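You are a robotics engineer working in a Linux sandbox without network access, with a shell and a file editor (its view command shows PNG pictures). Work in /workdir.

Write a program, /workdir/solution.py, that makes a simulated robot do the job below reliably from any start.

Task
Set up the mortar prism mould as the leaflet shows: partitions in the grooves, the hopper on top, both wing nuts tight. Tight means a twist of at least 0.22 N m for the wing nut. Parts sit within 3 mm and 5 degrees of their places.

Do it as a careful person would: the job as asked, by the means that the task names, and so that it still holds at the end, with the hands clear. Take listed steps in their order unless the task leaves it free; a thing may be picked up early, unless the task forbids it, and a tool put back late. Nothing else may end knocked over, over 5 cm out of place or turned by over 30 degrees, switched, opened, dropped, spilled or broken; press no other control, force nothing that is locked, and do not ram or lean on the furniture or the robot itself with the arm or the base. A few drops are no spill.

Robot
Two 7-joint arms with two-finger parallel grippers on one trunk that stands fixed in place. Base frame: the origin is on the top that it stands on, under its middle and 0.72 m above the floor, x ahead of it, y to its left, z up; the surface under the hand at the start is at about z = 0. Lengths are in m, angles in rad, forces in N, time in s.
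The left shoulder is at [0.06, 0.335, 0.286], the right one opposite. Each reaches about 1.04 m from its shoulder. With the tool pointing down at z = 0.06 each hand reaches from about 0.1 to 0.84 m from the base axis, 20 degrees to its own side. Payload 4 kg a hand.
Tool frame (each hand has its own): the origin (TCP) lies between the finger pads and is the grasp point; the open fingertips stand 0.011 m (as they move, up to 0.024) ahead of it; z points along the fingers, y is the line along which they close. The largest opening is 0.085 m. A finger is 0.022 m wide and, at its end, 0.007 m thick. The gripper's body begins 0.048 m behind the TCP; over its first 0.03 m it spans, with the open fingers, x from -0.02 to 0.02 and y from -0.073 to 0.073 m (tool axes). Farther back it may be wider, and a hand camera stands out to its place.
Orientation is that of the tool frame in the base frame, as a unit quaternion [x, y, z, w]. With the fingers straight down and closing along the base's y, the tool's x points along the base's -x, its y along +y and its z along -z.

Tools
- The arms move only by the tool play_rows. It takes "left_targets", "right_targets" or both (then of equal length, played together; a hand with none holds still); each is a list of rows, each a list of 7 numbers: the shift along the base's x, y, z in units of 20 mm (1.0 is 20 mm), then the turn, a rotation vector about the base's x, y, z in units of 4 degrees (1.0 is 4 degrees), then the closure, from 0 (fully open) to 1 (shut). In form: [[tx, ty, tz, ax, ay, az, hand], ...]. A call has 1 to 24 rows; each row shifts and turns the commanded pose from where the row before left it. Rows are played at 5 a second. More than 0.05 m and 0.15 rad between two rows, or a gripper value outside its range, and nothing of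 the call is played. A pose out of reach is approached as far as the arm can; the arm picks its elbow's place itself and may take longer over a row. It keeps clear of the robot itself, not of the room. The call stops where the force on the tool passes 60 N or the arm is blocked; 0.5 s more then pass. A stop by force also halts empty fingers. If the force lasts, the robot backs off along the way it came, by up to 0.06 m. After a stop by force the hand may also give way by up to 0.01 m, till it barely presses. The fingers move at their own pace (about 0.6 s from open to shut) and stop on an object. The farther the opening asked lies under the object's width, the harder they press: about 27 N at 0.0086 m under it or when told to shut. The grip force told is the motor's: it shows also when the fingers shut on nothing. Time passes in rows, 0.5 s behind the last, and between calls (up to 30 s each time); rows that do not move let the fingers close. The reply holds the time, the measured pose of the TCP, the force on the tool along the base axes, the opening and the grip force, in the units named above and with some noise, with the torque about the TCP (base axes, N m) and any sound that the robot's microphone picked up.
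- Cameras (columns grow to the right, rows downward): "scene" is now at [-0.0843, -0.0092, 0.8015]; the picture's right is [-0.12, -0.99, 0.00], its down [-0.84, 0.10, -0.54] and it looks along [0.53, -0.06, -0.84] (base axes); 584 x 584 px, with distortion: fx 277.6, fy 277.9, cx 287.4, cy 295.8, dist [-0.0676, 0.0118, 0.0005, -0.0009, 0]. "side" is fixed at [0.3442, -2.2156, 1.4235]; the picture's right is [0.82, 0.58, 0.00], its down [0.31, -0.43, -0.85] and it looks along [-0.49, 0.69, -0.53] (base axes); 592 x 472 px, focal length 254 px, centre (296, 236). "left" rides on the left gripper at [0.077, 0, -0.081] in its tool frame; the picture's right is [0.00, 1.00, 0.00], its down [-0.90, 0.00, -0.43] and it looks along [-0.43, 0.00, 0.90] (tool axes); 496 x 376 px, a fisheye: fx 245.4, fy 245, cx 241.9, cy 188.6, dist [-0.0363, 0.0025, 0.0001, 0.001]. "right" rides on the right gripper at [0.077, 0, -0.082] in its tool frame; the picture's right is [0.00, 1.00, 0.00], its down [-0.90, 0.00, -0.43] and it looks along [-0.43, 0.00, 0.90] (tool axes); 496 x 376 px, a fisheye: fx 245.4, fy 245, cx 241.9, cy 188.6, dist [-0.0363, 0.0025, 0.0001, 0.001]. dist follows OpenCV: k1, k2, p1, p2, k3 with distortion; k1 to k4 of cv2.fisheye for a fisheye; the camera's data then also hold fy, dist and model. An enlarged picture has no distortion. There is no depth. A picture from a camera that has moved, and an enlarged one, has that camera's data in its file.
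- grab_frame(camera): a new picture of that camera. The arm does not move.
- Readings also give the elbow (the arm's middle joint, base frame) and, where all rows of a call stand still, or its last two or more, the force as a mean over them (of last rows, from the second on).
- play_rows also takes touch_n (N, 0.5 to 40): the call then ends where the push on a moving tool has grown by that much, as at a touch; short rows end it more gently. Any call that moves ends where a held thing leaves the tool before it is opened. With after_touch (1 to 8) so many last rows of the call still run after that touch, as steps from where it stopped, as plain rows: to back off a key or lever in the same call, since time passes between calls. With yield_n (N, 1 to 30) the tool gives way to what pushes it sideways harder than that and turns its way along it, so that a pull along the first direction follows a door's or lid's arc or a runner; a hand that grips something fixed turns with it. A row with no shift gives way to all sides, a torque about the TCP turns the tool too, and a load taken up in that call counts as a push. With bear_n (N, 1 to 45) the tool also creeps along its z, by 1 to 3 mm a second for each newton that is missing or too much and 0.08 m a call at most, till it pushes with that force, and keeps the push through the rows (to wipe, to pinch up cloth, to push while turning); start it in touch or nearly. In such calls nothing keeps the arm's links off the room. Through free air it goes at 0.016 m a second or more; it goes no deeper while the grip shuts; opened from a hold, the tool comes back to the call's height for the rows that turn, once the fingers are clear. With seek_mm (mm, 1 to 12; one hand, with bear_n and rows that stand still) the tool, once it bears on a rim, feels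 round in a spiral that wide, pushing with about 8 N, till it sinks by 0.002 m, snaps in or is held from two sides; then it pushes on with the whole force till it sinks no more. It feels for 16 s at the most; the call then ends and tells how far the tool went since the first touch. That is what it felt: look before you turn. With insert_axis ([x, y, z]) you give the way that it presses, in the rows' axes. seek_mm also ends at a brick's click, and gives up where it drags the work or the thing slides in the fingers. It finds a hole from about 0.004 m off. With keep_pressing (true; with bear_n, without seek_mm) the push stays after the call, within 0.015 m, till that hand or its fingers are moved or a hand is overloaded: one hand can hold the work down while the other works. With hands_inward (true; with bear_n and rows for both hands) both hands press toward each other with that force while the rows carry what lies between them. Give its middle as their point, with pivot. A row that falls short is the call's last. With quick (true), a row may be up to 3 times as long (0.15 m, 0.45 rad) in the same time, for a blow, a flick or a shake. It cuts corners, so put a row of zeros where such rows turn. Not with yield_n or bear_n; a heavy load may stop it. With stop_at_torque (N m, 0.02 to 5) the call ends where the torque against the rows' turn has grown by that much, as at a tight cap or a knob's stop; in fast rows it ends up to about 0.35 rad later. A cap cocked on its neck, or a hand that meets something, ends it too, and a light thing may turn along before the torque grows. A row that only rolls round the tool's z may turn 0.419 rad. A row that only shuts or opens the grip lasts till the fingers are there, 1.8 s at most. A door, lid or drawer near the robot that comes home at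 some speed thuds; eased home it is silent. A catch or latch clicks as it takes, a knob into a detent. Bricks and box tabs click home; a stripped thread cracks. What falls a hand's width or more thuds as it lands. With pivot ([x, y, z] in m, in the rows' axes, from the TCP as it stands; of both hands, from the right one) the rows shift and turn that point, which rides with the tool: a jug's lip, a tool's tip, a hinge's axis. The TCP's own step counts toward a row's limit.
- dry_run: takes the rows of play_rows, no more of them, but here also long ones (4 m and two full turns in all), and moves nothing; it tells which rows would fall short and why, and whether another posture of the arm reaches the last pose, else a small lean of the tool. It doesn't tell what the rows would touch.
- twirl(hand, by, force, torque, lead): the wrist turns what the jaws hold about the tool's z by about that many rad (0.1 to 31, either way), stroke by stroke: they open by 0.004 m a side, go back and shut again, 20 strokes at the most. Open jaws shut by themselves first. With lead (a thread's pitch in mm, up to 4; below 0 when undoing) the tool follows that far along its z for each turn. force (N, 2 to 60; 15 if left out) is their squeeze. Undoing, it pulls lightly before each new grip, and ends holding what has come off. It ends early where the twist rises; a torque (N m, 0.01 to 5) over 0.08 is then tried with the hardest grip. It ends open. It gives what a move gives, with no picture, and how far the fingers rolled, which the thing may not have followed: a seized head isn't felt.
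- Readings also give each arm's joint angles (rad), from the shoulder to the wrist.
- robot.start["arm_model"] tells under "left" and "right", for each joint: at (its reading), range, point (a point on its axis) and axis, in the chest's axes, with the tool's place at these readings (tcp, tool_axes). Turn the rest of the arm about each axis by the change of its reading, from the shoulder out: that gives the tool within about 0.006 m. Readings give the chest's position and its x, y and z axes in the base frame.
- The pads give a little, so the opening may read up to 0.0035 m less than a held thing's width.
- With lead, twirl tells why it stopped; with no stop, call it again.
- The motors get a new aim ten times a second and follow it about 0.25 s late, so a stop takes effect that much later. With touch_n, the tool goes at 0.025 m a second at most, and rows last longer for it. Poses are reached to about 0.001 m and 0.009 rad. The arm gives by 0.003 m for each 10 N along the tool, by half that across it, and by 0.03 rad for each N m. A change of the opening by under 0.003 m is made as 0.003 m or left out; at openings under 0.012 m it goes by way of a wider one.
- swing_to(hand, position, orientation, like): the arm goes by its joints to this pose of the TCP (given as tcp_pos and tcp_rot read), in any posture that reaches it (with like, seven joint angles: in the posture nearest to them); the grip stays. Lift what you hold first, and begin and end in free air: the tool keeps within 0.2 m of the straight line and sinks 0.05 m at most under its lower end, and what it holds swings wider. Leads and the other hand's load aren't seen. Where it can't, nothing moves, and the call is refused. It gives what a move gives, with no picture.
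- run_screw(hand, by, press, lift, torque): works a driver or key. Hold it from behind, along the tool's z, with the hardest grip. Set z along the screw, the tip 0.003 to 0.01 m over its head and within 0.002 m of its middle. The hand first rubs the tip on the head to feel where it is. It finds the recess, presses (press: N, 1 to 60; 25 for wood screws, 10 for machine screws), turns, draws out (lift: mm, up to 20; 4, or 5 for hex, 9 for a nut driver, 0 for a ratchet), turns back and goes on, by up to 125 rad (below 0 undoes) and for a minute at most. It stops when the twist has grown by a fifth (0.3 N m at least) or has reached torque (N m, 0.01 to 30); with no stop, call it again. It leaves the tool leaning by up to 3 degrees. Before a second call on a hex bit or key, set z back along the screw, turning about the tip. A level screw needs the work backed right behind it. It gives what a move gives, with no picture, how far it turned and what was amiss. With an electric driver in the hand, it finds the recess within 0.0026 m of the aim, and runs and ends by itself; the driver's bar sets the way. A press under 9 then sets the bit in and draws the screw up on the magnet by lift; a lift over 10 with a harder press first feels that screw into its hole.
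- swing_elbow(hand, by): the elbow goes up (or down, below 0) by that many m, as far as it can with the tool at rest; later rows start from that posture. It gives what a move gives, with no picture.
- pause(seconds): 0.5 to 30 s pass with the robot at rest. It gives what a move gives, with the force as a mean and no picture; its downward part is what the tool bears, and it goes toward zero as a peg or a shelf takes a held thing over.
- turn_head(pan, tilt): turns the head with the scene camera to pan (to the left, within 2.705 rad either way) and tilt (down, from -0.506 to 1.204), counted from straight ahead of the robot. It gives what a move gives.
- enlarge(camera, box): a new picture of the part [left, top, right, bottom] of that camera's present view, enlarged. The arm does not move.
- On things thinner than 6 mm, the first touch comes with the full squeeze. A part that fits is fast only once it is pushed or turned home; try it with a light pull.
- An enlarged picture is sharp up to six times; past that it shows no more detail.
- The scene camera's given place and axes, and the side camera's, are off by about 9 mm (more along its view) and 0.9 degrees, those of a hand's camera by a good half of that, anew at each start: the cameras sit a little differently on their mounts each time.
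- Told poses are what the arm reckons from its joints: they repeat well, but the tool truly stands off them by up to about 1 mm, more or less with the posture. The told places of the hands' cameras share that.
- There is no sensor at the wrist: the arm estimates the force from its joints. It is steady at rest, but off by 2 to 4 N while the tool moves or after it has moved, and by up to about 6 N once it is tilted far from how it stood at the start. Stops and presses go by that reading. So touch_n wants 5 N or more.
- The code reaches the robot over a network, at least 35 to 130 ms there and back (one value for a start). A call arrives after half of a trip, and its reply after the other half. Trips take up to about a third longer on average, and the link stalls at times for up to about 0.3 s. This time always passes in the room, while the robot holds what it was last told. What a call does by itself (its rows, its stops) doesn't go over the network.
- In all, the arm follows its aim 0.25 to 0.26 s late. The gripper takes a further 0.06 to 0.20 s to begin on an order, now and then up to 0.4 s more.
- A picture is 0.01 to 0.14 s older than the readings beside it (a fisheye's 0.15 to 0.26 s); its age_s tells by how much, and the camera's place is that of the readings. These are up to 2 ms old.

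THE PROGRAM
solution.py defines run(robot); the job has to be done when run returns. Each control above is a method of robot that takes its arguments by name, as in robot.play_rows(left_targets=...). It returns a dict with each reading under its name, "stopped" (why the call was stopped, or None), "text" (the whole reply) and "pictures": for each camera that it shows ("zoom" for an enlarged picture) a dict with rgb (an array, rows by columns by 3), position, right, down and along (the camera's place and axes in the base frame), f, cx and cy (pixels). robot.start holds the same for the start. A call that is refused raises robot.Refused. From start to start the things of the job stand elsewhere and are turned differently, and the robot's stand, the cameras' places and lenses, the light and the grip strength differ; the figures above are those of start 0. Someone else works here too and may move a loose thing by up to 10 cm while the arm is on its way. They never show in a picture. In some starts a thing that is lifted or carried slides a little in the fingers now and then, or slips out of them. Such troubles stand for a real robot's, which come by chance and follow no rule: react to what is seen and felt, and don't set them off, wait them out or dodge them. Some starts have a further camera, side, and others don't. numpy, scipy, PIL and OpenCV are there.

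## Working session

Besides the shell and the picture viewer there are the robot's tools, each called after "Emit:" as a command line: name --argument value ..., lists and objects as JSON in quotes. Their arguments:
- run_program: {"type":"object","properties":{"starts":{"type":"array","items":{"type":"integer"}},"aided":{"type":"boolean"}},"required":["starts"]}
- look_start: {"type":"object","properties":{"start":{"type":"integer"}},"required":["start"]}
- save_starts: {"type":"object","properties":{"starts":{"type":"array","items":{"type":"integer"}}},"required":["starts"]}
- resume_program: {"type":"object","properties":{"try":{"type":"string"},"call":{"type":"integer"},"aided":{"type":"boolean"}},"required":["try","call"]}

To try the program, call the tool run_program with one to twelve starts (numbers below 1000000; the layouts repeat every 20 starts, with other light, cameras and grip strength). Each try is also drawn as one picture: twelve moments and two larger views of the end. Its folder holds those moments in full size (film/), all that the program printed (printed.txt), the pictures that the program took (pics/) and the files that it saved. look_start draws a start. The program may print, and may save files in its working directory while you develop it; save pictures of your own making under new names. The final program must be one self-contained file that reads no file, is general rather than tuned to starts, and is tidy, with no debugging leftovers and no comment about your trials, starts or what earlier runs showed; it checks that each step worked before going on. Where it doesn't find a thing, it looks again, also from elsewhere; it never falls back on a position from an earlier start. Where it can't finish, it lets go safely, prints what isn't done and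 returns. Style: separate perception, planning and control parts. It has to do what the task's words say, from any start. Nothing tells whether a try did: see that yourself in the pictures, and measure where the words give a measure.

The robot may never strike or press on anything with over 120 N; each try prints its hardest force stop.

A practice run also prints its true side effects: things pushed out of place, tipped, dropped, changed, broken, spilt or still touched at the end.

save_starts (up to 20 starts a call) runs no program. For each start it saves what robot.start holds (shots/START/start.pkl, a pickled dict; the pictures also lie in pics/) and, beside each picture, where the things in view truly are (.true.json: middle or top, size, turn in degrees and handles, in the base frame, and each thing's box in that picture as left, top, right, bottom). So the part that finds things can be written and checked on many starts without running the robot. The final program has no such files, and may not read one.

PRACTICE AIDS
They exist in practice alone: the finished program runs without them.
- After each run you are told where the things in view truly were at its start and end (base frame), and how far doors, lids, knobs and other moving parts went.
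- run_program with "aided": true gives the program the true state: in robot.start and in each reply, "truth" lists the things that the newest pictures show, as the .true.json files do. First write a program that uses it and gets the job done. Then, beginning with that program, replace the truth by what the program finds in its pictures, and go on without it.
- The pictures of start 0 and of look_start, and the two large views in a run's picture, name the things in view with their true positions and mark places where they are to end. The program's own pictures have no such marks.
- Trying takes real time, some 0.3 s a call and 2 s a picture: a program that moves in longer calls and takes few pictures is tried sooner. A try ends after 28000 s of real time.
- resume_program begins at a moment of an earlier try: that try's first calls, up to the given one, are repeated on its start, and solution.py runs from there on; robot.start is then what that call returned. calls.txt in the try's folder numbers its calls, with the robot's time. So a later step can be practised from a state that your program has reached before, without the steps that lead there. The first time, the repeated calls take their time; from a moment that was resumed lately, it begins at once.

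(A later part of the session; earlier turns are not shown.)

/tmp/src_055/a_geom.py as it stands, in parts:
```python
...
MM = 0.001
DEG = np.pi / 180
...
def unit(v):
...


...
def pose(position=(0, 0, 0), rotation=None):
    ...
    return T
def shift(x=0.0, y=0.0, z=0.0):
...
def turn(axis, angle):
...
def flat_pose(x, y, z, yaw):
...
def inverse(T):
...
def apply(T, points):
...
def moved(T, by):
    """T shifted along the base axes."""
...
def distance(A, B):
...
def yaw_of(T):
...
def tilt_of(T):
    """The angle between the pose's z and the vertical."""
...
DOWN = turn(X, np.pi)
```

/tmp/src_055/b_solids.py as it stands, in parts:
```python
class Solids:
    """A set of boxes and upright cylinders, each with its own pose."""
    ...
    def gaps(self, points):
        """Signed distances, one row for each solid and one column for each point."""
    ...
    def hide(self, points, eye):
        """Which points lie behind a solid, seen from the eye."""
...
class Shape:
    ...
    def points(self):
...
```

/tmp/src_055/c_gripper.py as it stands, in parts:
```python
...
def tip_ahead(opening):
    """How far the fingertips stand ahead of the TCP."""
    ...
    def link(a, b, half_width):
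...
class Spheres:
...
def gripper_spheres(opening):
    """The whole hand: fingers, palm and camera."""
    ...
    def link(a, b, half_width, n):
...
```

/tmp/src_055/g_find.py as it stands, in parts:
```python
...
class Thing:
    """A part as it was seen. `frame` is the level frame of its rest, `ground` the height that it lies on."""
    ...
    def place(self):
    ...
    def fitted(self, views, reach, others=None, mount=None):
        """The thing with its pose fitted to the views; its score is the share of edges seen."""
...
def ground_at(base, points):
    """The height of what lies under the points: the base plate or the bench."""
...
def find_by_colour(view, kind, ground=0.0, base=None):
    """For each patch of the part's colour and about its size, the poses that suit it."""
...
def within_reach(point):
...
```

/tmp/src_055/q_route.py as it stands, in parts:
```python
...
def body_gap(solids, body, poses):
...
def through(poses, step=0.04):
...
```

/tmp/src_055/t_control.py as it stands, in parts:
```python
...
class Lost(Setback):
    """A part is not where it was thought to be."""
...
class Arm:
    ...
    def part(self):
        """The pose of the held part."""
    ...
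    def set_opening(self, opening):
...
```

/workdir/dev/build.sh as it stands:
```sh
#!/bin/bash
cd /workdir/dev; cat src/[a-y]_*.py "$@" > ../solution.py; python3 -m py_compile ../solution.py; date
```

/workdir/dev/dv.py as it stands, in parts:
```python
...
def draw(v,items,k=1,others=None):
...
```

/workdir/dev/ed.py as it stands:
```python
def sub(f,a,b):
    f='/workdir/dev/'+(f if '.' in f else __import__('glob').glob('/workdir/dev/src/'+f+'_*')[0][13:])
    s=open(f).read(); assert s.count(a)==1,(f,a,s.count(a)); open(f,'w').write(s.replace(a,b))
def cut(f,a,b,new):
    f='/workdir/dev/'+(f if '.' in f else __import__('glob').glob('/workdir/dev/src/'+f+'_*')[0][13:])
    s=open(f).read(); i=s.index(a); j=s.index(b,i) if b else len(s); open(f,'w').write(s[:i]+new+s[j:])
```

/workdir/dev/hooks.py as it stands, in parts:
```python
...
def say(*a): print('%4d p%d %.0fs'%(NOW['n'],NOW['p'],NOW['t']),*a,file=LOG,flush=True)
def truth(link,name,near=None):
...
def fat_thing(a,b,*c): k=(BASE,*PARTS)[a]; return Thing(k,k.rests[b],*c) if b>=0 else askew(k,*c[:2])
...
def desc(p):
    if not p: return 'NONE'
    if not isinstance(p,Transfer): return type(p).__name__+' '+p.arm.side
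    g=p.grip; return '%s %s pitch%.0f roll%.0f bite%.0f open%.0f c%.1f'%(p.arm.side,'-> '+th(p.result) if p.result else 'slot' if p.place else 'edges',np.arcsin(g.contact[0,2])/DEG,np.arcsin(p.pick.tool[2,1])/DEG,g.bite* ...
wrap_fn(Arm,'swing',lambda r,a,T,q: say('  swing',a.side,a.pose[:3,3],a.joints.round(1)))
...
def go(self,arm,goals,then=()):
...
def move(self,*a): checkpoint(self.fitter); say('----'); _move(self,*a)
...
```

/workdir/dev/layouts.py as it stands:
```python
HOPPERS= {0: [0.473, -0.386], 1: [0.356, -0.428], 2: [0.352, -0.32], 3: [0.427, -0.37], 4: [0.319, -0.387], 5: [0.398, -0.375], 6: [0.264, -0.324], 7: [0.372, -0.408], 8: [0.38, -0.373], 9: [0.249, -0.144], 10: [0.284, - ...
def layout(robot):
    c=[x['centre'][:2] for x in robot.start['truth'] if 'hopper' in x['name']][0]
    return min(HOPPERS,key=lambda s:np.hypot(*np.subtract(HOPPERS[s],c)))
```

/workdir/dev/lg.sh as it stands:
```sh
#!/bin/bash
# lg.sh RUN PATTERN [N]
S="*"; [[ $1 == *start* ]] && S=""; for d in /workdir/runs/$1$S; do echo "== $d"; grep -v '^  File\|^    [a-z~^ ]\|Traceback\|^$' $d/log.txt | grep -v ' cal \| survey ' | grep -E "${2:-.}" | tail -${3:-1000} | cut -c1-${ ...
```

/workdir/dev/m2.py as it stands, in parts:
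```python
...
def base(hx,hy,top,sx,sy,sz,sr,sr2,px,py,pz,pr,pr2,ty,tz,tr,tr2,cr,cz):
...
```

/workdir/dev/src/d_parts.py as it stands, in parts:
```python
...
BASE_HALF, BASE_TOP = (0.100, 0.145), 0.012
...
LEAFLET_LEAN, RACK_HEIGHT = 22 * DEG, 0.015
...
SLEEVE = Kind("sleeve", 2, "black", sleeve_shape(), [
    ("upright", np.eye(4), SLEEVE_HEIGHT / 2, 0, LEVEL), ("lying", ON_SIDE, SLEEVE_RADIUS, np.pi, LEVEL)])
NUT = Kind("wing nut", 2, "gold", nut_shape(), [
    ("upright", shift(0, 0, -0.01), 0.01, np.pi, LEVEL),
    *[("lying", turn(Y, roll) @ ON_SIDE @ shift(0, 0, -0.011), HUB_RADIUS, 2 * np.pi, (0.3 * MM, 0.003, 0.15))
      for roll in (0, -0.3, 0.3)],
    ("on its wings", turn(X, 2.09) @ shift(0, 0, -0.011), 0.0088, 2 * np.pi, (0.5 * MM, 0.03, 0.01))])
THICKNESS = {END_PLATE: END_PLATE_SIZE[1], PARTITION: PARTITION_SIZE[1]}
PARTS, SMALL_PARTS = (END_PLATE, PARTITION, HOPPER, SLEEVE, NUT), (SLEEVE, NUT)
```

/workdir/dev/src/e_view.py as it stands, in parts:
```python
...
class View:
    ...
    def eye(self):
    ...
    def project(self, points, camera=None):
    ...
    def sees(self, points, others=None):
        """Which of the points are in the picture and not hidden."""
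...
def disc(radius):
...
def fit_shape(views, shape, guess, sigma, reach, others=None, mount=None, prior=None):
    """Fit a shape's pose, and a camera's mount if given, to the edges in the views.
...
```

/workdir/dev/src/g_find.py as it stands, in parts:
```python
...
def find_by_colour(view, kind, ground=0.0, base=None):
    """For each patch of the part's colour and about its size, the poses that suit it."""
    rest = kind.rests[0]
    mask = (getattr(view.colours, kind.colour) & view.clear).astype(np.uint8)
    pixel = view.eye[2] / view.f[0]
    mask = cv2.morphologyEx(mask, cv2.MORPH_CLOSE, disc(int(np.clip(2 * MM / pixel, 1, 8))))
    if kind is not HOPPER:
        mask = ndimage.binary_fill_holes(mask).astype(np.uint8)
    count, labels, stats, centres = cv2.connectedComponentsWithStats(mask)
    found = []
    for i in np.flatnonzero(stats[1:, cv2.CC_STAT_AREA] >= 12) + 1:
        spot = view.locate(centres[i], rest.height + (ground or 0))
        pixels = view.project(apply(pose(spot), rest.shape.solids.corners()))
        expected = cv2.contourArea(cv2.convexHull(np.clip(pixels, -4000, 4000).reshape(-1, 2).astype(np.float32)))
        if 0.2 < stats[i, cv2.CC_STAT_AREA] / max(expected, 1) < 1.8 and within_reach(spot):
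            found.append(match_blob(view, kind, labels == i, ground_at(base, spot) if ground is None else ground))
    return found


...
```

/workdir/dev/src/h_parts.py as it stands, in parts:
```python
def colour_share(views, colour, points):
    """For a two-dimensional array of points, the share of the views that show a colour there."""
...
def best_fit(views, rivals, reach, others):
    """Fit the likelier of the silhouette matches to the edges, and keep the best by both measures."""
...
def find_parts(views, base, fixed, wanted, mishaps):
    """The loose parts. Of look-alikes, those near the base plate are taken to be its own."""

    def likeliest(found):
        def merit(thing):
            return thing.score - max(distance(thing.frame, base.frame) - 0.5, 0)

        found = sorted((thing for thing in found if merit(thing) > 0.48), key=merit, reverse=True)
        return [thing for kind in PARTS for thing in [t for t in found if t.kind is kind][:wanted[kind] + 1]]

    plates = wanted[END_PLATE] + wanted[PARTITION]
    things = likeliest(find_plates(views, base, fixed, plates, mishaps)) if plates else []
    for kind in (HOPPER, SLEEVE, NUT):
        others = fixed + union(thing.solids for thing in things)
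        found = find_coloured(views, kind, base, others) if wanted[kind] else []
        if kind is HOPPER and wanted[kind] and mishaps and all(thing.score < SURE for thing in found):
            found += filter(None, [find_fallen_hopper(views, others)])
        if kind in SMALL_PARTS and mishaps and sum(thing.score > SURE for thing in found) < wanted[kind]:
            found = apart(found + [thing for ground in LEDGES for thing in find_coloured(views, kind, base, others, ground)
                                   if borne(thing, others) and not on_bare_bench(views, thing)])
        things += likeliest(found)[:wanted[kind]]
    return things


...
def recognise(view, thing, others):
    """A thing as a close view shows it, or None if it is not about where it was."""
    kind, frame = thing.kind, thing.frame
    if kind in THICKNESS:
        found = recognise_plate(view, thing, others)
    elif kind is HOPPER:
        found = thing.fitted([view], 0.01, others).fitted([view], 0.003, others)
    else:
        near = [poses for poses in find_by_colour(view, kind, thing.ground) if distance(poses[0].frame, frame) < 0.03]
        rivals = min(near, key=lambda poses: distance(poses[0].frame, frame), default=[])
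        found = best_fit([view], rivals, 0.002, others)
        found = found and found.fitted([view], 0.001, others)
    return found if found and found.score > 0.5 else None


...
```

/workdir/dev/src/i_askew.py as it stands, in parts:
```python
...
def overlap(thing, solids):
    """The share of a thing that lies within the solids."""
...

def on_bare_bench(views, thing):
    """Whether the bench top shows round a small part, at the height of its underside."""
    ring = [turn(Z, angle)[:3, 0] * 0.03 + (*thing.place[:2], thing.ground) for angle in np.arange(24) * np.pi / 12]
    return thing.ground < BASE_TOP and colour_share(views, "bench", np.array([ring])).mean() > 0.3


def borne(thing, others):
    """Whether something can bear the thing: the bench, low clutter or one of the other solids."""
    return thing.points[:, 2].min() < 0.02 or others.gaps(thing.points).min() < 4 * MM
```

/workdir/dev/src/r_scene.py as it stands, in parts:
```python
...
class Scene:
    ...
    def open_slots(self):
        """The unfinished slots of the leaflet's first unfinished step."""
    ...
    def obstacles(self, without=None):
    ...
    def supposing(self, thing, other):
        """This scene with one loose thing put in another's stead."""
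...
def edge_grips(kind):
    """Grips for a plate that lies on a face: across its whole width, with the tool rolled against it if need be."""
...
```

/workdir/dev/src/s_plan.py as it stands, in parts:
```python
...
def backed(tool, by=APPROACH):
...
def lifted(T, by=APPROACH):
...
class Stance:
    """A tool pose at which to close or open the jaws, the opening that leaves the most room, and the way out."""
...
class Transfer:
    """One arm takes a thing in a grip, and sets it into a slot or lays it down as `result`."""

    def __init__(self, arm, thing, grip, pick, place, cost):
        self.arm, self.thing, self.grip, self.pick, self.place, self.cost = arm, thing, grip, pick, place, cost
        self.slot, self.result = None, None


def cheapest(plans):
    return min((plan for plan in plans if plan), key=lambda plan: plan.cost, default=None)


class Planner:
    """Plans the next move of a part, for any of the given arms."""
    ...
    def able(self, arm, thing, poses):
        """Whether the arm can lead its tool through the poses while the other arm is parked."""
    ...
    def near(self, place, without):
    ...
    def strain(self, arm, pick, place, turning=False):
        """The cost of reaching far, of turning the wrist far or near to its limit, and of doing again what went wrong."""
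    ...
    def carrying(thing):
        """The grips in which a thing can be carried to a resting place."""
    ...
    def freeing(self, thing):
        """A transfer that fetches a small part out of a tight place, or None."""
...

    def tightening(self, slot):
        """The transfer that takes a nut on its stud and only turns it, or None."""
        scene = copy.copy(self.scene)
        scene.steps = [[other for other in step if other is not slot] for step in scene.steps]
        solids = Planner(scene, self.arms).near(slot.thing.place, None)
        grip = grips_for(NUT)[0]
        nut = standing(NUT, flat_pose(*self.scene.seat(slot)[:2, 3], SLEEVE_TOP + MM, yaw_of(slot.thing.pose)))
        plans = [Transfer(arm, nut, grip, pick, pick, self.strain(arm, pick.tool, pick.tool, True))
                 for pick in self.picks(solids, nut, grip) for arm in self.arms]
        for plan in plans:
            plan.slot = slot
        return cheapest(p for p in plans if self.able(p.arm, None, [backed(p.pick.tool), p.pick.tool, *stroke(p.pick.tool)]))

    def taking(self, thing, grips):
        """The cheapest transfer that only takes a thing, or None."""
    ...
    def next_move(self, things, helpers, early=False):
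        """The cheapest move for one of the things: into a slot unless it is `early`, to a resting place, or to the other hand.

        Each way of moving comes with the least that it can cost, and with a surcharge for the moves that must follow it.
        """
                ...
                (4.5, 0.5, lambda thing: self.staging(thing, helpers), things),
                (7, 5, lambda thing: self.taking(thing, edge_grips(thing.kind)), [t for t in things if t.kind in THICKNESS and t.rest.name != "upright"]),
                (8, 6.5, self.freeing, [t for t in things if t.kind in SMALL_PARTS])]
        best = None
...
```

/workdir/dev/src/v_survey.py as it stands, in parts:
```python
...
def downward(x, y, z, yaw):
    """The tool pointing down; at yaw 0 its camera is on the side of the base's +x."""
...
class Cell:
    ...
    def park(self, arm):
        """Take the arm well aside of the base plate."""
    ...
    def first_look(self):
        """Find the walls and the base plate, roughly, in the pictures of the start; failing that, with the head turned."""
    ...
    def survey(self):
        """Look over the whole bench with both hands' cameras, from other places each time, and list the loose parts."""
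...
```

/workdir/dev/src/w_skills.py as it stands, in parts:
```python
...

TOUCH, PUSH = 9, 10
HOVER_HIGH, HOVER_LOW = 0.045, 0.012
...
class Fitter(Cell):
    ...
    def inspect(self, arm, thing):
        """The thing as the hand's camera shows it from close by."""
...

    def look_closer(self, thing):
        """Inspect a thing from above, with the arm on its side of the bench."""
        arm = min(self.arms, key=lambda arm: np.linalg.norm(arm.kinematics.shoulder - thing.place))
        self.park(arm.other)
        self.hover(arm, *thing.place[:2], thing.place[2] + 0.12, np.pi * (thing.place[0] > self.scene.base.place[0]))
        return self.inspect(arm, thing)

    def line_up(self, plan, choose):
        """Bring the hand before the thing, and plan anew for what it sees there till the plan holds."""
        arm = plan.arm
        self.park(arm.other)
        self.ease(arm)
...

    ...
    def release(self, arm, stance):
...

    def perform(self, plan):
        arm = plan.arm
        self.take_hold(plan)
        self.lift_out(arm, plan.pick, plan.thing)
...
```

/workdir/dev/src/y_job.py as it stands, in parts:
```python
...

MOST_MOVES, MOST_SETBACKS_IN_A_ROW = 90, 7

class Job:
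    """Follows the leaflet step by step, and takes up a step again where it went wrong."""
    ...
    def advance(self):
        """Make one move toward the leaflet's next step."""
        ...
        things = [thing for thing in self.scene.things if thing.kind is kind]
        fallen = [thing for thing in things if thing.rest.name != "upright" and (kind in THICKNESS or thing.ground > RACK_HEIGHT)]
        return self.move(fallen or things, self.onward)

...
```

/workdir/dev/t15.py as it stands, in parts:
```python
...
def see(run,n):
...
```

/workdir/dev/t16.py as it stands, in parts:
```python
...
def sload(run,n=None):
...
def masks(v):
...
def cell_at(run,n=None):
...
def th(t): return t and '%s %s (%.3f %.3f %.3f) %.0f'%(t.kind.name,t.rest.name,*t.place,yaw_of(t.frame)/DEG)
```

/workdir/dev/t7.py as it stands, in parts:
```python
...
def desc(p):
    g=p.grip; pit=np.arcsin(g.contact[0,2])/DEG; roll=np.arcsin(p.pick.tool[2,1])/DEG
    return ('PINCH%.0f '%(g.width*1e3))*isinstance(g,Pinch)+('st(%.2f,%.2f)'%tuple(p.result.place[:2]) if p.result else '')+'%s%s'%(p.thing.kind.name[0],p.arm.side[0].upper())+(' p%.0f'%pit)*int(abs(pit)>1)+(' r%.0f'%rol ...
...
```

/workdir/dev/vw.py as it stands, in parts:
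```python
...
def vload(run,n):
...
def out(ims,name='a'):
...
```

```bash
cd /workdir/dev; export OMP_NUM_THREADS=1; python3 - <<'E'
from ed import *
sub('s','''    def tightening(self, slot):''','''    def pushing(self, thing, heading, length):
        """The move in which the shut fingers push a thing that far along the x of a level frame, or None."""
        solids, hand, by = self.near(thing.place, thing), gripper_spheres(0), length * heading[:3, 0]
        rear = apply(inverse(heading), thing.points)[:, 0].min()
        floor = max(thing.points[:, 2].min(), 0) + 2.5 * MM
        leans = [(0, 0), *itertools.product((20, 35, 45), range(0, 360, 45))]
        for (lean, bearing), spin in itertools.product(leans, np.arange(4) * np.pi / 2):
            slant = turn(turn(Z, bearing * DEG)[:3, 0], lean * DEG)
            tool = heading @ shift(rear - 0.016) @ slant @ DOWN @ turn(Z, spin) @ shift(0, 0, -tip_ahead(0))
            tool = lifted(tool, floor - (apply(tool, hand.centres)[:, 2] - hand.radii).min())
            start, end = (Stance(T, 0, backed) for T in (tool, moved(tool, by + 0.008 * unit(by))))
            way_in, way_on = through([backed(tool), tool], 0.015), through([tool, end.tool, backed(end.tool)], 0.015)
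            if body_gap(solids + thing.solids, hand, way_in).min() > 2 * MM < body_gap(solids, hand, way_on).min():
                plans = [Transfer(arm, thing, None, start, end, 10 * length + lean / 30 + self.strain(arm, tool, end.tool))
                         for arm in self.arms if self.able(arm, thing, [backed(tool), tool, end.tool])]
                if plans:
                    return cheapest(plans)
        return None

    def shoving(self, thing):
        """The move that pushes a thing along the bench to where it can be taken, or None."""
        kind, solids, plans = thing.kind, self.near(thing.place, thing), []
        rest = kind.rests[1] if fallen_plate(thing) else thing.rest
        for yaw, length in itertools.product(np.arange(4) * np.pi / 2, (0.04, 0.08, 0.13)):
            heading = flat_pose(*thing.place, yaw_of(thing.frame) + yaw)
            there = Thing(kind, rest, moved(flat_pose(*thing.place, yaw_of(thing.frame)), length * heading[:3, 0]))
            if thing.points[:, 2].min() > 0.02 or overlap(there, solids) or not within_reach(there.place):
                continue
            then = Planner(self.scene.supposing(thing, there), self.arms)
            sequel = then.taking(there, edge_grips(kind) if fallen_plate(thing) else self.carrying(there))
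            plan = sequel and self.pushing(thing, heading, length)
            if plan:
                plan.cost += sequel.cost / 2
                plans.append(plan)
        return cheapest(plans)

    def tightening(self, slot):''')
sub('s','''[t for t in things if t.kind in THICKNESS and t.rest.name != "upright"]),
                (8, 6.5, self.freeing, [t for t in things if t.kind in SMALL_PARTS])]''','''list(filter(fallen_plate, things))),
                (8, 6.5, self.freeing, [thing for thing in things if thing.kind in SMALL_PARTS]),
                (14, 11, self.shoving, [] if early else things)]''')
sub('s','''def cheapest(plans):''','''def fallen_plate(thing):
    return thing.kind in THICKNESS and thing.rest.name != "upright"


def cheapest(plans):''')
sub('s','''    """One arm takes a thing in a grip, and sets it into a slot or lays it down as `result`."""
''','''    """One arm takes a thing in a grip, and sets it into a slot or lays it down as `result`.

    With no place, it hands the thing over. With no grip, it pushes the thing from the pick to the place.
    """
''')
sub('w','''    def perform(self, plan):
        arm = plan.arm
''','''    def shove(self, plan):
        """Push a thing along the bench, for as long as it slides easily. It has to be found anew after that."""
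        arm, start = plan.arm, plan.pick.tool
        arm.set_opening(0)
        self.go(arm, [backed(start)], [start, plan.place.tool])
        if arm.move(start, 0.005, touch_n=TOUCH):
            arm.move(backed(arm.pose, 2 * MM))
        if arm.pose[2, 3] - start[2, 3] < np.ptp(plan.thing.points[:, 2]) - 4 * MM:
            arm.move(lifted(plan.place.tool, arm.pose[2, 3] - start[2, 3]), 0.005, touch_n=SHOVE)
            arm.move(moved(arm.pose, -0.004 * unit(plan.place.tool[:3, 3] - start[:3, 3])))
        self.release(arm, plan.place)
        raise Lost(f"the {plan.thing.kind.name} had to be pushed out of a tight place")

    def perform(self, plan):
        arm = plan.arm
        if not plan.grip:
            return self.shove(plan)
''')
sub('w','TOUCH, PUSH = 9, 10','TOUCH, PUSH, SHOVE = 9, 10, 15')
sub('y','MOST_MOVES, MOST_SETBACKS_IN_A_ROW = 90, 7','MOST_MOVES, MOST_SETBACKS_IN_A_ROW = 120, 10')
sub('y','''if thing.rest.name != "upright" and (kind in THICKNESS or thing.ground > RACK_HEIGHT)]''','''if fallen_plate(thing) or thing.ground > RACK_HEIGHT]''')
sub('t7.py','''    g=p.grip; pit''','''    if not p.grip: return 'SHOVE %s %s lean%.0f c%.1f'%(p.arm.side,((p.place.tool-p.pick.tool)[:2,3]*1e3).round(),tilt_of(p.pick.tool@DOWN)/DEG,p.cost)
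    g=p.grip; pit''')
sub('hooks.py','''    if not isinstance(p,Transfer): return type(p).__name__+' '+p.arm.side
''','''    if not p.grip: return 'SHOVE %s %s lean%.0f c%.1f'%(p.arm.side,((p.place.tool-p.pick.tool)[:2,3]*1e3).round(),tilt_of(p.pick.tool@DOWN)/DEG,p.cost)
''')
sub('hooks.py',"g=p.grip; return '%s","g=p.grip; return ('PINCH%.0f '%(g.width*1e3))*isinstance(g,Pinch)+'%s")
E
timeout 500 python3 - <<'E'
from t16 import *
for run in ('055_start113','055_start116','055_start108','055_start114','055_start103'):
    sc,arms=cell_at(run); kind=sc.open_slots()[0].kind
    for t in [t for t in sc.things if t.kind is kind]:
        t0=time.time(); p=Planner(sc,arms).shoving(t); print(run,th(t),(apply(inverse(sc.base.frame),t.place)*1e3).round(),p and desc(p),p and round(tilt_of(p.pick.tool@DOWN)/DEG),'%.0fs'%(time.time()-t0),flush=True)
E
./lg.sh 055_start113 'TRUE| see |survey' 200 170 | tail -14
```

```text
055_start113 wing nut upright (0.345 -0.237 0.068) 93 [  11. -146.   68.] None None 0s
055_start116 wing nut on its wings (0.449 -0.127 0.008) 90 [116. -35.   8.] SHOVE right [  0. -88.] lean0 c4.8 0 4s
055_start108 wing nut lying (0.543 -0.244 0.009) 7 [ 213. -151.    9.] None None 2s
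055_start114 partition flat (0.148 0.351 0.005) -100 [-183.  345.    5.] SHOVE right [ -23. -136.] lean35 c8.8 35 7s
055_start103 end plate askew (0.242 0.073 0.017) -180 [-41. 164.  17.] SHOVE left [-88.  -0.] lean35 c5.4 35 4s
 406 p94 642s  see sleeve upright (0.4538 -0.2428 0.0130) -0 s0.97 was [-0.9 -1.4  0.5  0.1 -0.1 -0. ]
 477 p111 779s  see sleeve upright (0.4881 -0.1696 0.0131) -0 s0.97 was [-1.  -2.3  0.4  0.   0.  -0. ]
 506 p115 818s  see sleeve upright (0.4512 -0.2502 0.0130) 0 s0.99 was [-2.9  0.7  0.5  0.1 -0.  -0. ]
 536 p119 862s  see wing nut lying (0.4595 -0.0498 0.0090) -173 s0.92 was [ 2.4  1.8  0.7 -1.4 -8.3 -0.5]
 540 p120 866s  see wing nut lying (0.4604 -0.0508 0.0090) -174 s0.86 was [-0.8  1.1 -0.  -0.   1.1 -0.3]
 560 p123 891s  see wing nut upright (0.4554 -0.3112 0.0100) 33 s0.91 was [  -1.5   -0.6   -0.    -0.     0.  -153.5]
 564 p124 894s  see wing nut upright (0.4558 -0.3115 0.0100) 32 s0.93 was [ 0.2 -0.5  0.   0.  -0.  -0.6]
 637 p144 987s  see wing nut lying (0.4594 -0.1035 0.0089) -84 s0.87 was [ 1.8 -0.2  0.5 -0.1  5.1 -0.1]
 658 p147 1014s  see wing nut lying (0.3783 -0.3204 0.0089) -104 s0.87 was [ -1.8 -17.9  -1.1   2.   -8.7  25. ]
 662 p148 1019s  see wing nut lying (0.3788 -0.3203 0.0089) -103 s0.93 was [-0.2  0.5 -0.   0.1  3.5  0.8]
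 666 p149 1022s  see wing nut lying (0.3789 -0.3204 0.0089) -104 s0.95 was [ 0.1  0.1  0.  -0.1 -2.4 -0.3]
 686 p152 1048s  see wing nut upright (0.3925 -0.3329 0.0100) 75 s0.94 was [ -0.5   1.4  -0.    0.   -0.1 178.3]
 826 p187 1310s   TRUE wing nut [0.348, -0.212, 0.021] 117.0 90 ('lying', array([10.,  5., -7.]))
 993 p235 1649s   TRUE wing nut [0.348, -0.212, 0.021] 117.0 90 ('upright', array([ -3., -25.,  47.]))
```

```bash
cd /workdir/dev; export OMP_NUM_THREADS=1; ./lg.sh 055_start113 'survey|SETB' 200 130 | tail -14; python3 - <<'E'
from t16 import *
d=sload('055_start113',187); P=np.array([.348,-.212,.021])
ims=[]
for v in d['views']:
    if v.sees(P[None])[0]:
        u=v.project(P); r=int(.04*v.f[0]/np.linalg.norm(v.eye-P)); 
        M=np.array([[100/r,0,100-u[0]*100/r],[0,100/r,100-u[1]*100/r]])
        ims.append(np.vstack([cv2.warpAffine(v.rgb,M,(200,200),flags=cv2.INTER_CUBIC),cv2.warpAffine(masks(v),M,(200,200),flags=0)]))
        print(v.eye.round(2),[(th(p[0]),round(p[0].score,2)) for p in find_by_colour(v,NUT,None,d['base']) if np.linalg.norm(p[0].place-P)<.06])
out(ims[:8])
E
```

```text
== /workdir/runs/055_start113
 269 p57 419s SETBACK Lost('the hopper slipped out of the jaws')
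 342 p77 522s SETBACK Lost('no part for this step can be found and taken')
 416 p94 654s SETBACK Lost('the sleeve slipped out of the jaws')
 585 p127 921s SETBACK Lost('the wing nut does not sit right')
 707 p155 1076s SETBACK Lost('no part for this step can be found and taken')
 770 p171 1171s SETBACK Lost('no part for this step can be found and taken')
 826 p187 1310s SETBACK Lost('no part for this step can be found and taken')
 876 p203 1390s SETBACK Lost('no part for this step can be found and taken')
 939 p219 1509s SETBACK Lost('no part for this step can be found and taken')
 993 p235 1649s SETBACK Lost('no part for this step can be found and taken')
[ 0.25 -0.47  0.37] [('wing nut upright (0.349 -0.225 0.022) 65', np.float64(0.53))]
[ 0.25 -0.28  0.37] [('wing nut upright (0.361 -0.206 0.022) 87', np.float64(0.69))]
[ 0.25 -0.09  0.37] []
[ 0.4  -0.05  0.36] [('wing nut upright (0.354 -0.212 0.022) 78', np.float64(0.51))]
[ 0.41 -0.28  0.37] [('wing nut upright (0.353 -0.209 0.022) 105', np.float64(0.42)), ('wing nut upright (0.312 -0.207 0.022) 87', np.float64(0.48))]
[ 0.41 -0.47  0.37] []
[0.26 0.3  0.36] []
[0.26 0.1  0.36] []
[ 0.26 -0.1   0.36] []
[ 0.41 -0.08  0.36] [('wing nut upright (0.353 -0.209 0.022) 100', np.float64(0.54))]
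[0.41 0.12 0.36] []
```

View /workdir/pics/a.png

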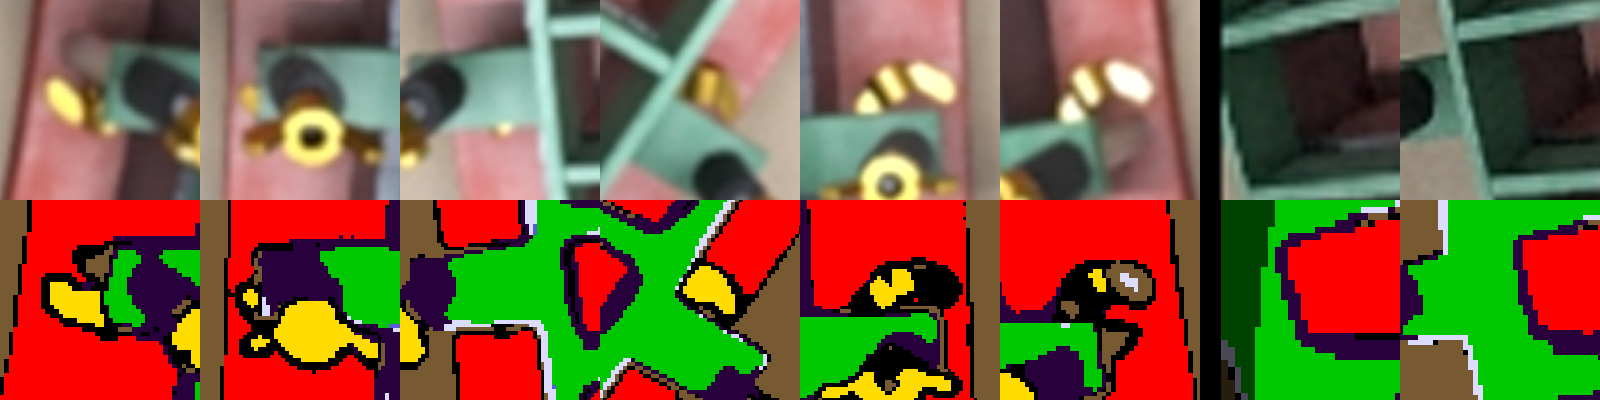

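```bash
cd /workdir/dev; export OMP_NUM_THREADS=1; cat src/f_colour.py; ./lg.sh 055_start108 ' see (None|wing)' 200 130 | tail -14; python3 - <<'E'
from t16 import *
ims=[]
for n in (99,133,150,200,217,234):
    try: d=vload('055_start108',n)
    except IndexError: continue
    v=d['view']; t=fat_thing(*d['thing']); k=300/v.width
    ims.append(np.vstack([cv2.resize(draw(v,[(t.kind.shape,t.pose)]),(300,300),interpolation=cv2.INTER_AREA),cv2.resize(masks(v),(300,300))]))
    print(n,th(t),[(th(p[0]),round(p[0].score,2)) for p in find_by_colour(v,t.kind,t.ground)])
out(ims)
E
```

```text
def bench_colour(view, shades):
    """The commonest of a picture's shades over the work area: the bench top's reddishness, yellowishness and light."""
    pixels = view.project(lattice(np.arange(0.1, 0.55, 0.006), np.arange(-0.55, 0.42, 0.006), [0]))
    columns, rows = pixels[view.inside(pixels)].astype(int).T
    shades = shades[rows, columns][view.clear[rows, columns]]
    ticks = np.arange(-0.3, 0.6, 0.01)
    counts = ndimage.gaussian_filter(np.histogram2d(shades[:, 0], shades[:, 1], ticks)[0], 1.5)
    peak = ticks[list(np.unravel_index(counts.argmax(), counts.shape))] + 0.005
    return np.median(shades[(np.abs(shades[:, :2] - peak) < 0.04).all(axis=1)], axis=0)


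class Colours:
    """A picture's pixels sorted by material. Colours are judged against the bench top's in the camera's first picture."""

    def __init__(self, view):
        red, green, blue = np.moveaxis(np.log(view.smooth + 12), 2, 0)
        shades = np.dstack([red - green, green - blue, green])
        if view.mount.bench_colour is None:
            view.mount.bench_colour = bench_colour(view, shades)
        shades = shades - view.mount.bench_colour
        bench = (np.abs(shades) < (0.04, 0.04, 0.8)).all(axis=2)
        if bench.mean() > 0.02:
            shades -= np.median(shades[bench], axis=0)
        reddish, yellowish, light = np.moveaxis(shades, 2, 0)
        warm = reddish + yellowish
        self.bench = (np.abs(warm) < 0.13) & (np.abs(reddish - yellowish) < 0.11) & (np.abs(light + 0.1) < 0.5)
        self.pale = (warm < -0.13) & (reddish > -0.25) & (light > -0.45)
        self.steel = (warm < -0.13) & (reddish > -0.3)
        self.red = reddish - yellowish > 0.22
        self.green = (reddish - yellowish < -0.2) & (reddish < -0.25)
        self.gold = (yellowish > 0.3) & (yellowish - reddish > 0.25) & ~self.green
        self.black = ((light < -0.8) | self.steel & (light < 0)) & ~self.green & ~self.red & ~self.gold
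== /workdir/runs/055_start108
 444 p99 640s  see None was sleeve lying (0.5389 -0.0649 0.0106) 2 s0.78
 561 p133 842s  see None was sleeve lying (0.5397 -0.0646 0.0106) 0 s0.87
 630 p150 984s  see None was sleeve lying (0.5399 -0.0645 0.0107) -1 s0.75
 743 p174 1188s  see wing nut lying (0.4612 -0.2325 0.0089) -20 s0.96 was [ -0.3   1.    0.4  -2.2 -25.4   0.9]
 747 p175 1192s  see wing nut lying (0.4606 -0.2324 0.0090) -20 s0.96 was [-0.6 -0.1  0.2  0.  19.1  0.2]
 753 p176 1202s  see wing nut lying (0.4611 -0.2328 0.0090) -20 s0.93 was [ 0.6 -0.2  0.1 -0.  -6.4 -0.3]
 823 p193 1315s  see wing nut lying (0.5018 0.0017 0.0090) 148 s0.87 was [-1.  -0.4  0.7  0.4 14.7 -0.4]
 845 p196 1343s  see wing nut upright (0.4109 -0.3319 0.0100) 147 s0.91 was [ 1.5 -0.3  0.  -0.  -0.  -0.2]
 872 p200 1380s  see wing nut lying (0.5439 -0.2444 0.0090) 5 s0.70 was [-0.2 -1.3  0.2 -1.4 18.7  1.9]
 944 p217 1514s  see wing nut lying (0.5433 -0.2433 0.0090) 8 s0.62 was [-0.4  3.5 -1.8  3.4 33.4  5.9]
1055 p250 1720s  see wing nut lying (0.5431 -0.2437 0.0090) 9 s0.63 was [-0.7  2.2  0.5 -1.  31.1 10.8]
1059 p251 1723s  see wing nut lying (0.5428 -0.2475 0.0090) 3 s0.53 was [-0.9 -3.7 -0.  -0.1 -8.9 -6.6]
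1063 p252 1728s  see wing nut lying (0.5433 -0.2441 0.0090) 7 s0.71 was [ 0.7  3.3 -0.1  0.3 -1.3  4.1]
99 sleeve lying (0.539 -0.065 0.011) 2 []
133 sleeve lying (0.540 -0.065 0.011) 0 []
150 sleeve lying (0.540 -0.065 0.011) -1 [('sleeve lying (0.542 -0.063 0.011) 142', np.float64(0.64))]
200 wing nut lying (0.544 -0.243 0.009) 3 [('wing nut lying (0.544 -0.246 0.009) 0', np.float64(0.83))]
217 wing nut lying (0.543 -0.247 0.011) 2 [('wing nut lying (0.544 -0.245 0.009) 5', np.float64(0.87))]
```

View /workdir/pics/a.png

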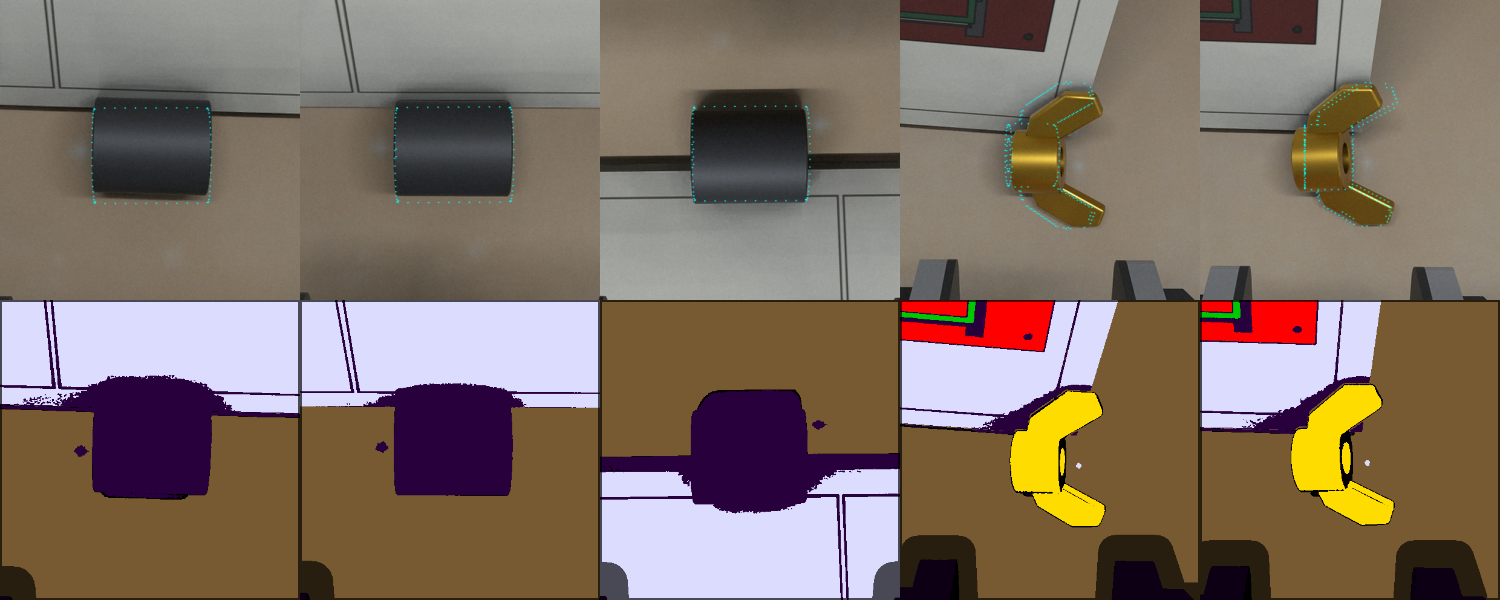

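```bash
cd /workdir/dev; export OMP_NUM_THREADS=1; python3 - <<'E'
from ed import *
sub('h','''        rivals = min(near, key=lambda poses: distance(poses[0].frame, frame), default=[])
        found = best_fit([view], rivals, 0.002, others)
        found = found and found.fitted([view], 0.001, others)
    return found if found and found.score > 0.5 else None
''','''        rivals = min(near, key=lambda poses: distance(poses[0].frame, frame), default=[])
        fits = filter(None, [best_fit([view], rivals, 0.002, others), thing.fitted([view], 0.004, others)])
        found = max((fit.fitted([view], 0.001, others) for fit in fits), key=lambda fit: fit.score)
    return found if found.score > 0.5 else None
''')
sub('g','''    mask = cv2.morphologyEx(mask, cv2.MORPH_CLOSE, disc(int(np.clip(2 * MM / pixel, 1, 8))))
''','''    grain = disc(int(np.clip(2 * MM / pixel, 1, 8)))
    mask = cv2.morphologyEx(mask, cv2.MORPH_CLOSE, grain)
''')
sub('g','''        mask = ndimage.binary_fill_holes(mask).astype(np.uint8)
''','''        mask = ndimage.binary_fill_holes(mask).astype(np.uint8)
    if kind is SLEEVE:
        mask = cv2.morphologyEx(mask, cv2.MORPH_OPEN, grain, iterations=2)
''')
E
python3 - <<'E'
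from t16 import *
import t15
for n in (99,133,150,200,217,250,251): t15.see('055_start108',n)
d=sload('055_start113',187); P=np.array([.352,-.21,.021])
for v in d['views'][4:6]:
    u=v.project(P).astype(int); s=v.smooth[u[1]-12:u[1]+3,u[0]-12:u[0]+14].reshape(-1,3); s=s[s[:,1]>190]
    l=np.log(s+12); sh=np.c_[l[:,0]-l[:,1],l[:,1]-l[:,2],l[:,1]]-v.mount.bench_colour
    print(v.mount.bench_colour); print(np.c_[s,sh][::4].round(2))
E
```

```text
055_start108 99 sleeve lying (0.5411 -0.0650 0.0109) -0 s0.99 tilt 90 0.1s
055_start108 133 sleeve lying (0.5411 -0.0644 0.0109) -0 s1.00 tilt 90 0.1s
055_start108 150 sleeve lying (0.5408 -0.0649 0.0109) -0 s1.00 tilt 90 0.1s
055_start108 200 wing nut lying (0.5439 -0.2444 0.0090) 5 s0.71 tilt 90 0.1s
055_start108 217 wing nut lying (0.5445 -0.2430 0.0090) 10 s0.65 tilt 90 0.2s
055_start108 250 wing nut lying (0.5428 -0.2437 0.0090) 8 s0.64 tilt 90 0.2s
055_start108 251 wing nut lying (0.5447 -0.2435 0.0090) 8 s0.58 tilt 90 0.2sTraceback (most recent call last):
  File "<stdin>", line 7, in <module>
TypeError: unsupported operand type(s) for -: 'float' and 'NoneType'
```

```bash
cd /workdir/dev; export OMP_NUM_THREADS=1; python3 - <<'E'
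from t16 import *
d=sload('055_start113',187); P=np.array([.352,-.21,.021])
for v in d['views']: v.colours
for v in d['views'][4:6]:
    u=v.project(P).astype(int); s=v.smooth[u[1]-12:u[1]+3,u[0]-12:u[0]+14].reshape(-1,3); s=s[s[:,1]>190]
    l=np.log(s+12); sh=np.c_[l[:,0]-l[:,1],l[:,1]-l[:,2],l[:,1]]-v.mount.bench_colour
    print(v.mount.bench_colour); print(np.c_[s,sh][::6].round(2))
d=vload('055_start108',200); v=d['view']; t=recognise(v,fat_thing(*d['thing']),Solids(**d['others']))
for oth in (Solids(**d['others']),Solids()):
  for r in (-.6,-.3,0,.3,.6):
    f=fit_shape([v],NUT.shape,t.pose@turn(Z,r),[.003]*3+[.25]*3,.002,oth); f=fit_shape([v],NUT.shape,f.pose,[.003]*3+[.25]*3,.001,oth); print(r,round(f.support,2),f.count,f.pose[:3,3],f.pose[2,:3],apply(f.pose,NUT.shape.points)[:,2].min())
E
```

```text
[0.0779 0.0939 5.181 ]
[[228.06 198.33 155.35   0.05   0.13   0.17]
 [225.91 193.3  126.59   0.07   0.3    0.14]
 [245.93 228.3  183.43  -0.01   0.11   0.3 ]
 [219.86 191.65 113.81   0.05   0.39   0.14]
 [254.03 249.63 203.47  -0.06   0.1    0.39]
 [251.96 245.04 167.32  -0.05   0.27   0.37]
 [255.   254.77 213.81  -0.08   0.07   0.41]
 [248.8  242.28 162.52  -0.05   0.28   0.36]
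 [254.68 253.61 207.86  -0.07   0.1    0.4 ]
 [237.24 224.49 141.46  -0.03   0.34   0.28]
 [254.2  252.08 202.86  -0.07   0.11   0.4 ]
 [244.88 235.4  149.21  -0.04   0.33   0.33]
 [252.18 248.32 193.56  -0.06   0.14   0.38]
 [250.19 239.11 156.28  -0.03   0.31   0.34]
 [254.73 253.66 190.94  -0.07   0.18   0.4 ]
 [219.66 193.17 130.44   0.04   0.27   0.14]]
[0.0779 0.0939 5.181 ]
[[225.18 191.61 160.17   0.07   0.07   0.14]
 [234.92 210.3  175.67   0.03   0.08   0.22]
 [241.38 217.8  199.34   0.02  -0.01   0.26]
 [250.02 243.41 221.36  -0.05  -0.     0.36]
 [244.14 227.98 213.13  -0.01  -0.03   0.3 ]
 [238.93 228.2  202.94  -0.03   0.02   0.3 ]
 [252.8  247.07 236.2   -0.06  -0.05   0.38]
 [214.86 191.1  125.21   0.03   0.3    0.13]
 [254.99 254.86 249.52  -0.08  -0.07   0.41]
 [251.39 245.98 192.79  -0.06   0.14   0.37]
 [254.82 254.29 246.52  -0.08  -0.06   0.4 ]
 [252.08 247.69 198.55  -0.06   0.12   0.38]
 [253.38 248.39 233.21  -0.06  -0.03   0.38]
 [231.01 208.39 186.75   0.02   0.01   0.21]]
-0.6 0.59 108 [ 0.5421 -0.2331  0.009 ] [-0.8406  0.5345  0.088 ] -0.00809709407326425
-0.3 0.8 114 [ 0.5426 -0.233   0.0106] [-0.3361  0.9378  0.0866] 0.0019413892583542737
0 0.8 115 [ 0.5427 -0.2329  0.0109] [-0.3216  0.9429  0.087 ] 0.0021880260570153777
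0.3 0.82 115 [ 0.5428 -0.2329  0.0109] [-0.3112  0.9463  0.0874] 0.0022243109029206655
0.6 0.71 140 [ 0.5424 -0.2328  0.0126] [0.374  0.9218 0.1018] 0.003929873172847131
-0.6 0.51 160 [ 0.5457 -0.233   0.0111] [-0.676   0.7319  0.0859] -0.00285944946495058
-0.3 0.64 167 [ 0.5418 -0.2329  0.0125] [-0.4864  0.8686  0.0946] 0.0023470621669869334
0 0.67 168 [ 0.5425 -0.233   0.0105] [-0.3514  0.9321  0.0872] 0.0017641370015366899
0.3 0.66 174 [ 0.5428 -0.2329  0.0116] [-0.3339  0.938   0.0932] 0.0028686632137898092
0.6 0.76 162 [ 0.5417 -0.233   0.011 ] [0.6407 0.7629 0.0864] -0.0022732009928998504
```

```bash
cd /workdir/dev; export OMP_NUM_THREADS=1; python3 - <<'E'
from ed import *
sub('f','''        self.black = (''','''        near_gold = cv2.dilate(self.gold.astype(np.uint8), disc(4)) > 0
        self.gold |= near_gold & (light > 0.15) & (yellowish - reddish > 0.1)
        self.black = (''')
sub('h','''                                   if borne(thing, others) and not on_bare_bench(views, thing)])''','''                                   if on_ledge(views, thing, base, others)])''')
cut('i','def on_bare_bench','def borne','''def on_ledge(views, thing, base, solids):
    """Whether something bears a small part at the height of its underside: one of the solids, or low clutter on the bench."""
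    foot = np.array([*thing.place[:2], thing.ground])
    if thing.ground > BASE_TOP:
        return solids.gaps(foot[None]).min() < 5 * MM
    ring = [turn(Z, angle)[:3, 0] * 0.03 + foot for angle in np.arange(24) * np.pi / 12]
    return not ground_at(base, foot) and colour_share(views, "bench", np.array([ring])).mean() < 0.3


''')
cut('w','    def look_closer','    def line_up','''    def look_closer(self, thing):
        """Inspect a thing from where the least of it is hidden."""
        arm = min(self.arms, key=lambda arm: np.linalg.norm(arm.kinematics.shoulder - thing.place))
        solids = self.scene.obstacles(thing)
        goals = [downward(*thing.place + height * Z, yaw) for height in (0.14, 0.19) for yaw in np.arange(8) * np.pi / 4]
        goals.sort(key=lambda T: solids.hide(thing.points, (T @ arm.lens_in_tool)[:3, 3]).mean())
        self.park(arm.other)
        self.go(arm, goals)
        return self.inspect(arm, thing)

''')
E
python3 - <<'E'
from t16 import *
for run,ns in (('055_start113',(171,187,203,219,235)),('055_start116',(159,175,191,207)),('055_start104',(155,172,188)),('055_start108',(115,132,216,233))):
  for n in ns:
    d=sload(run,n); t0=time.time(); r=find_parts(d['views'],d['base'],d['fixed'],d['wanted'],d['mishaps'])
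    tr={tuple(x['centre']) for k,x in d['truth'].items() if k[0]>n-14 and ('nut' in x['name'] or 'sleeve' in x['name']) and x['centre'][2]<.06}
    print(run[-3:],n,[th(t)+' s%.2f'%t.score for t in r],tr,'%.0fs'%(time.time()-t0))
E
```

```text
113 171 ['wing nut lying (0.350 -0.211 0.021) -64 s0.79'] {(0.348, -0.212, 0.021)} 1s
113 187 ['wing nut upright (0.352 -0.205 0.022) 103 s0.58'] {(0.348, -0.212, 0.021)} 6s
113 203 ['wing nut lying (0.350 -0.211 0.021) -64 s0.72'] {(0.348, -0.212, 0.021)} 1s
113 219 ['wing nut lying (0.350 -0.211 0.021) -62 s0.78'] {(0.348, -0.212, 0.021)} 1s
113 235 [] {(0.348, -0.212, 0.021)} 6s
116 159 ['wing nut on its wings (0.450 -0.128 0.008) 89 s0.77'] {(0.451, -0.129, 0.008)} 2s
116 175 ['wing nut on its wings (0.450 -0.127 0.009) 89 s0.77'] {(0.451, -0.129, 0.008)} 2s
116 191 ['wing nut on its wings (0.450 -0.127 0.008) 90 s0.73'] {(0.451, -0.129, 0.008)} 2s
116 207 ['wing nut on its wings (0.449 -0.127 0.008) 90 s0.73'] {(0.451, -0.129, 0.008)} 1s
104 155 ['wing nut lying (0.453 -0.145 0.009) 93 s0.64'] {(0.452, -0.147, 0.008)} 6s
104 172 ['wing nut on its wings (0.452 -0.147 0.008) 96 s0.70'] {(0.452, -0.147, 0.008)} 7s
104 188 ['wing nut on its wings (0.452 -0.147 0.008) 97 s0.64'] {(0.452, -0.147, 0.008)} 7s
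108 115 ['sleeve lying (0.538 -0.067 0.011) 3 s0.81', 'wing nut lying (0.461 -0.233 0.008) -20 s0.82', 'wing nut lying (0.502 0.002 0.009) 149 s0.79'] {(0.503, 0.003, 0.009), (0.541, -0.064, 0.011), (0.46, -0.234, 0.009)} 4s
108 132 ['sleeve lying (0.540 -0.065 0.011) 0 s0.86', 'wing nut lying (0.461 -0.233 0.009) -20 s0.81', 'wing nut lying (0.501 0.002 0.009) 149 s0.77'] {(0.503, 0.003, 0.009), (0.541, -0.064, 0.011), (0.46, -0.234, 0.009)} 3s
108 216 ['wing nut lying (0.541 -0.246 0.009) 10 s0.69'] {(0.542, -0.246, 0.012)} 6s
108 233 ['wing nut lying (0.542 -0.246 0.009) -10 s0.64'] {(0.542, -0.246, 0.012)} 6s
```

```bash
cd /workdir/dev; export OMP_NUM_THREADS=1; cat > p17.py <<'E'
LIMIT=640
_pinches=pinches; FORCE=[None]
def pinches(kind): return [g for g in _pinches(kind) if FORCE[0] is None or abs(g.width-FORCE[0])<1e-4]
_fs=find_stance; TILT=[0]
def find_stance(solids,part,grip,roll,way):
    if isinstance(grip,Pinch) and tilt_of(part@grip.tool@DOWN)<TILT[0]: return None
    return _fs(solids,part,grip,roll,way)
def work(self):
    f=self.fitter; L=layout(f.link.robot); f.first_look(); f.survey()
    if L in (9,18):
        for t in [t for t in self.scene.things if fallen_plate(t)]:
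            for i in range(2):
                try: self.move([t],lambda ts,arms: Planner(self.scene,arms).shoving(ts[0]))
                except Setback as s: say('SETBACK',repr(s))
                truth(f.link,'partition',t.pose); f.survey(); t=[t for t in self.scene.things if fallen_plate(t)][0]
        return
    for i in range(14):
        FORCE[0]=(.018,.0415,.007,.013)[(i+L)%4]; TILT[0]=(0,25*DEG)[(i//4+L//4)%2]
        ts=sorted([t for t in self.scene.things if t.kind is NUT],key=lambda t:t.place[1])[:1]
        say('TRY',FORCE,round(TILT[0]/DEG),th(ts[0]))
        if not Planner(self.scene,self.arms).freeing(ts[0]): say('no plan'); continue
        try: self.move(ts,lambda ts,arms: Planner(self.scene,arms).freeing(ts[0]))
        except Setback as s:
            say('SETBACK',repr(s)); truth(f.link,'nut',ts[0].pose)
            try:
                if any(a.held for a in self.arms): self.advance()
                t=min([t for t in self.scene.things if t.kind is NUT]+ts,key=lambda t:distance(t.frame,ts[0].frame)); f.look_closer(t)
            except Setback as s: say('SETBACK',repr(s)); f.survey()
Job.work=work
E
./build.sh hooks.py layouts.py p17.py
```

```text
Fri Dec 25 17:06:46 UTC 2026
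```

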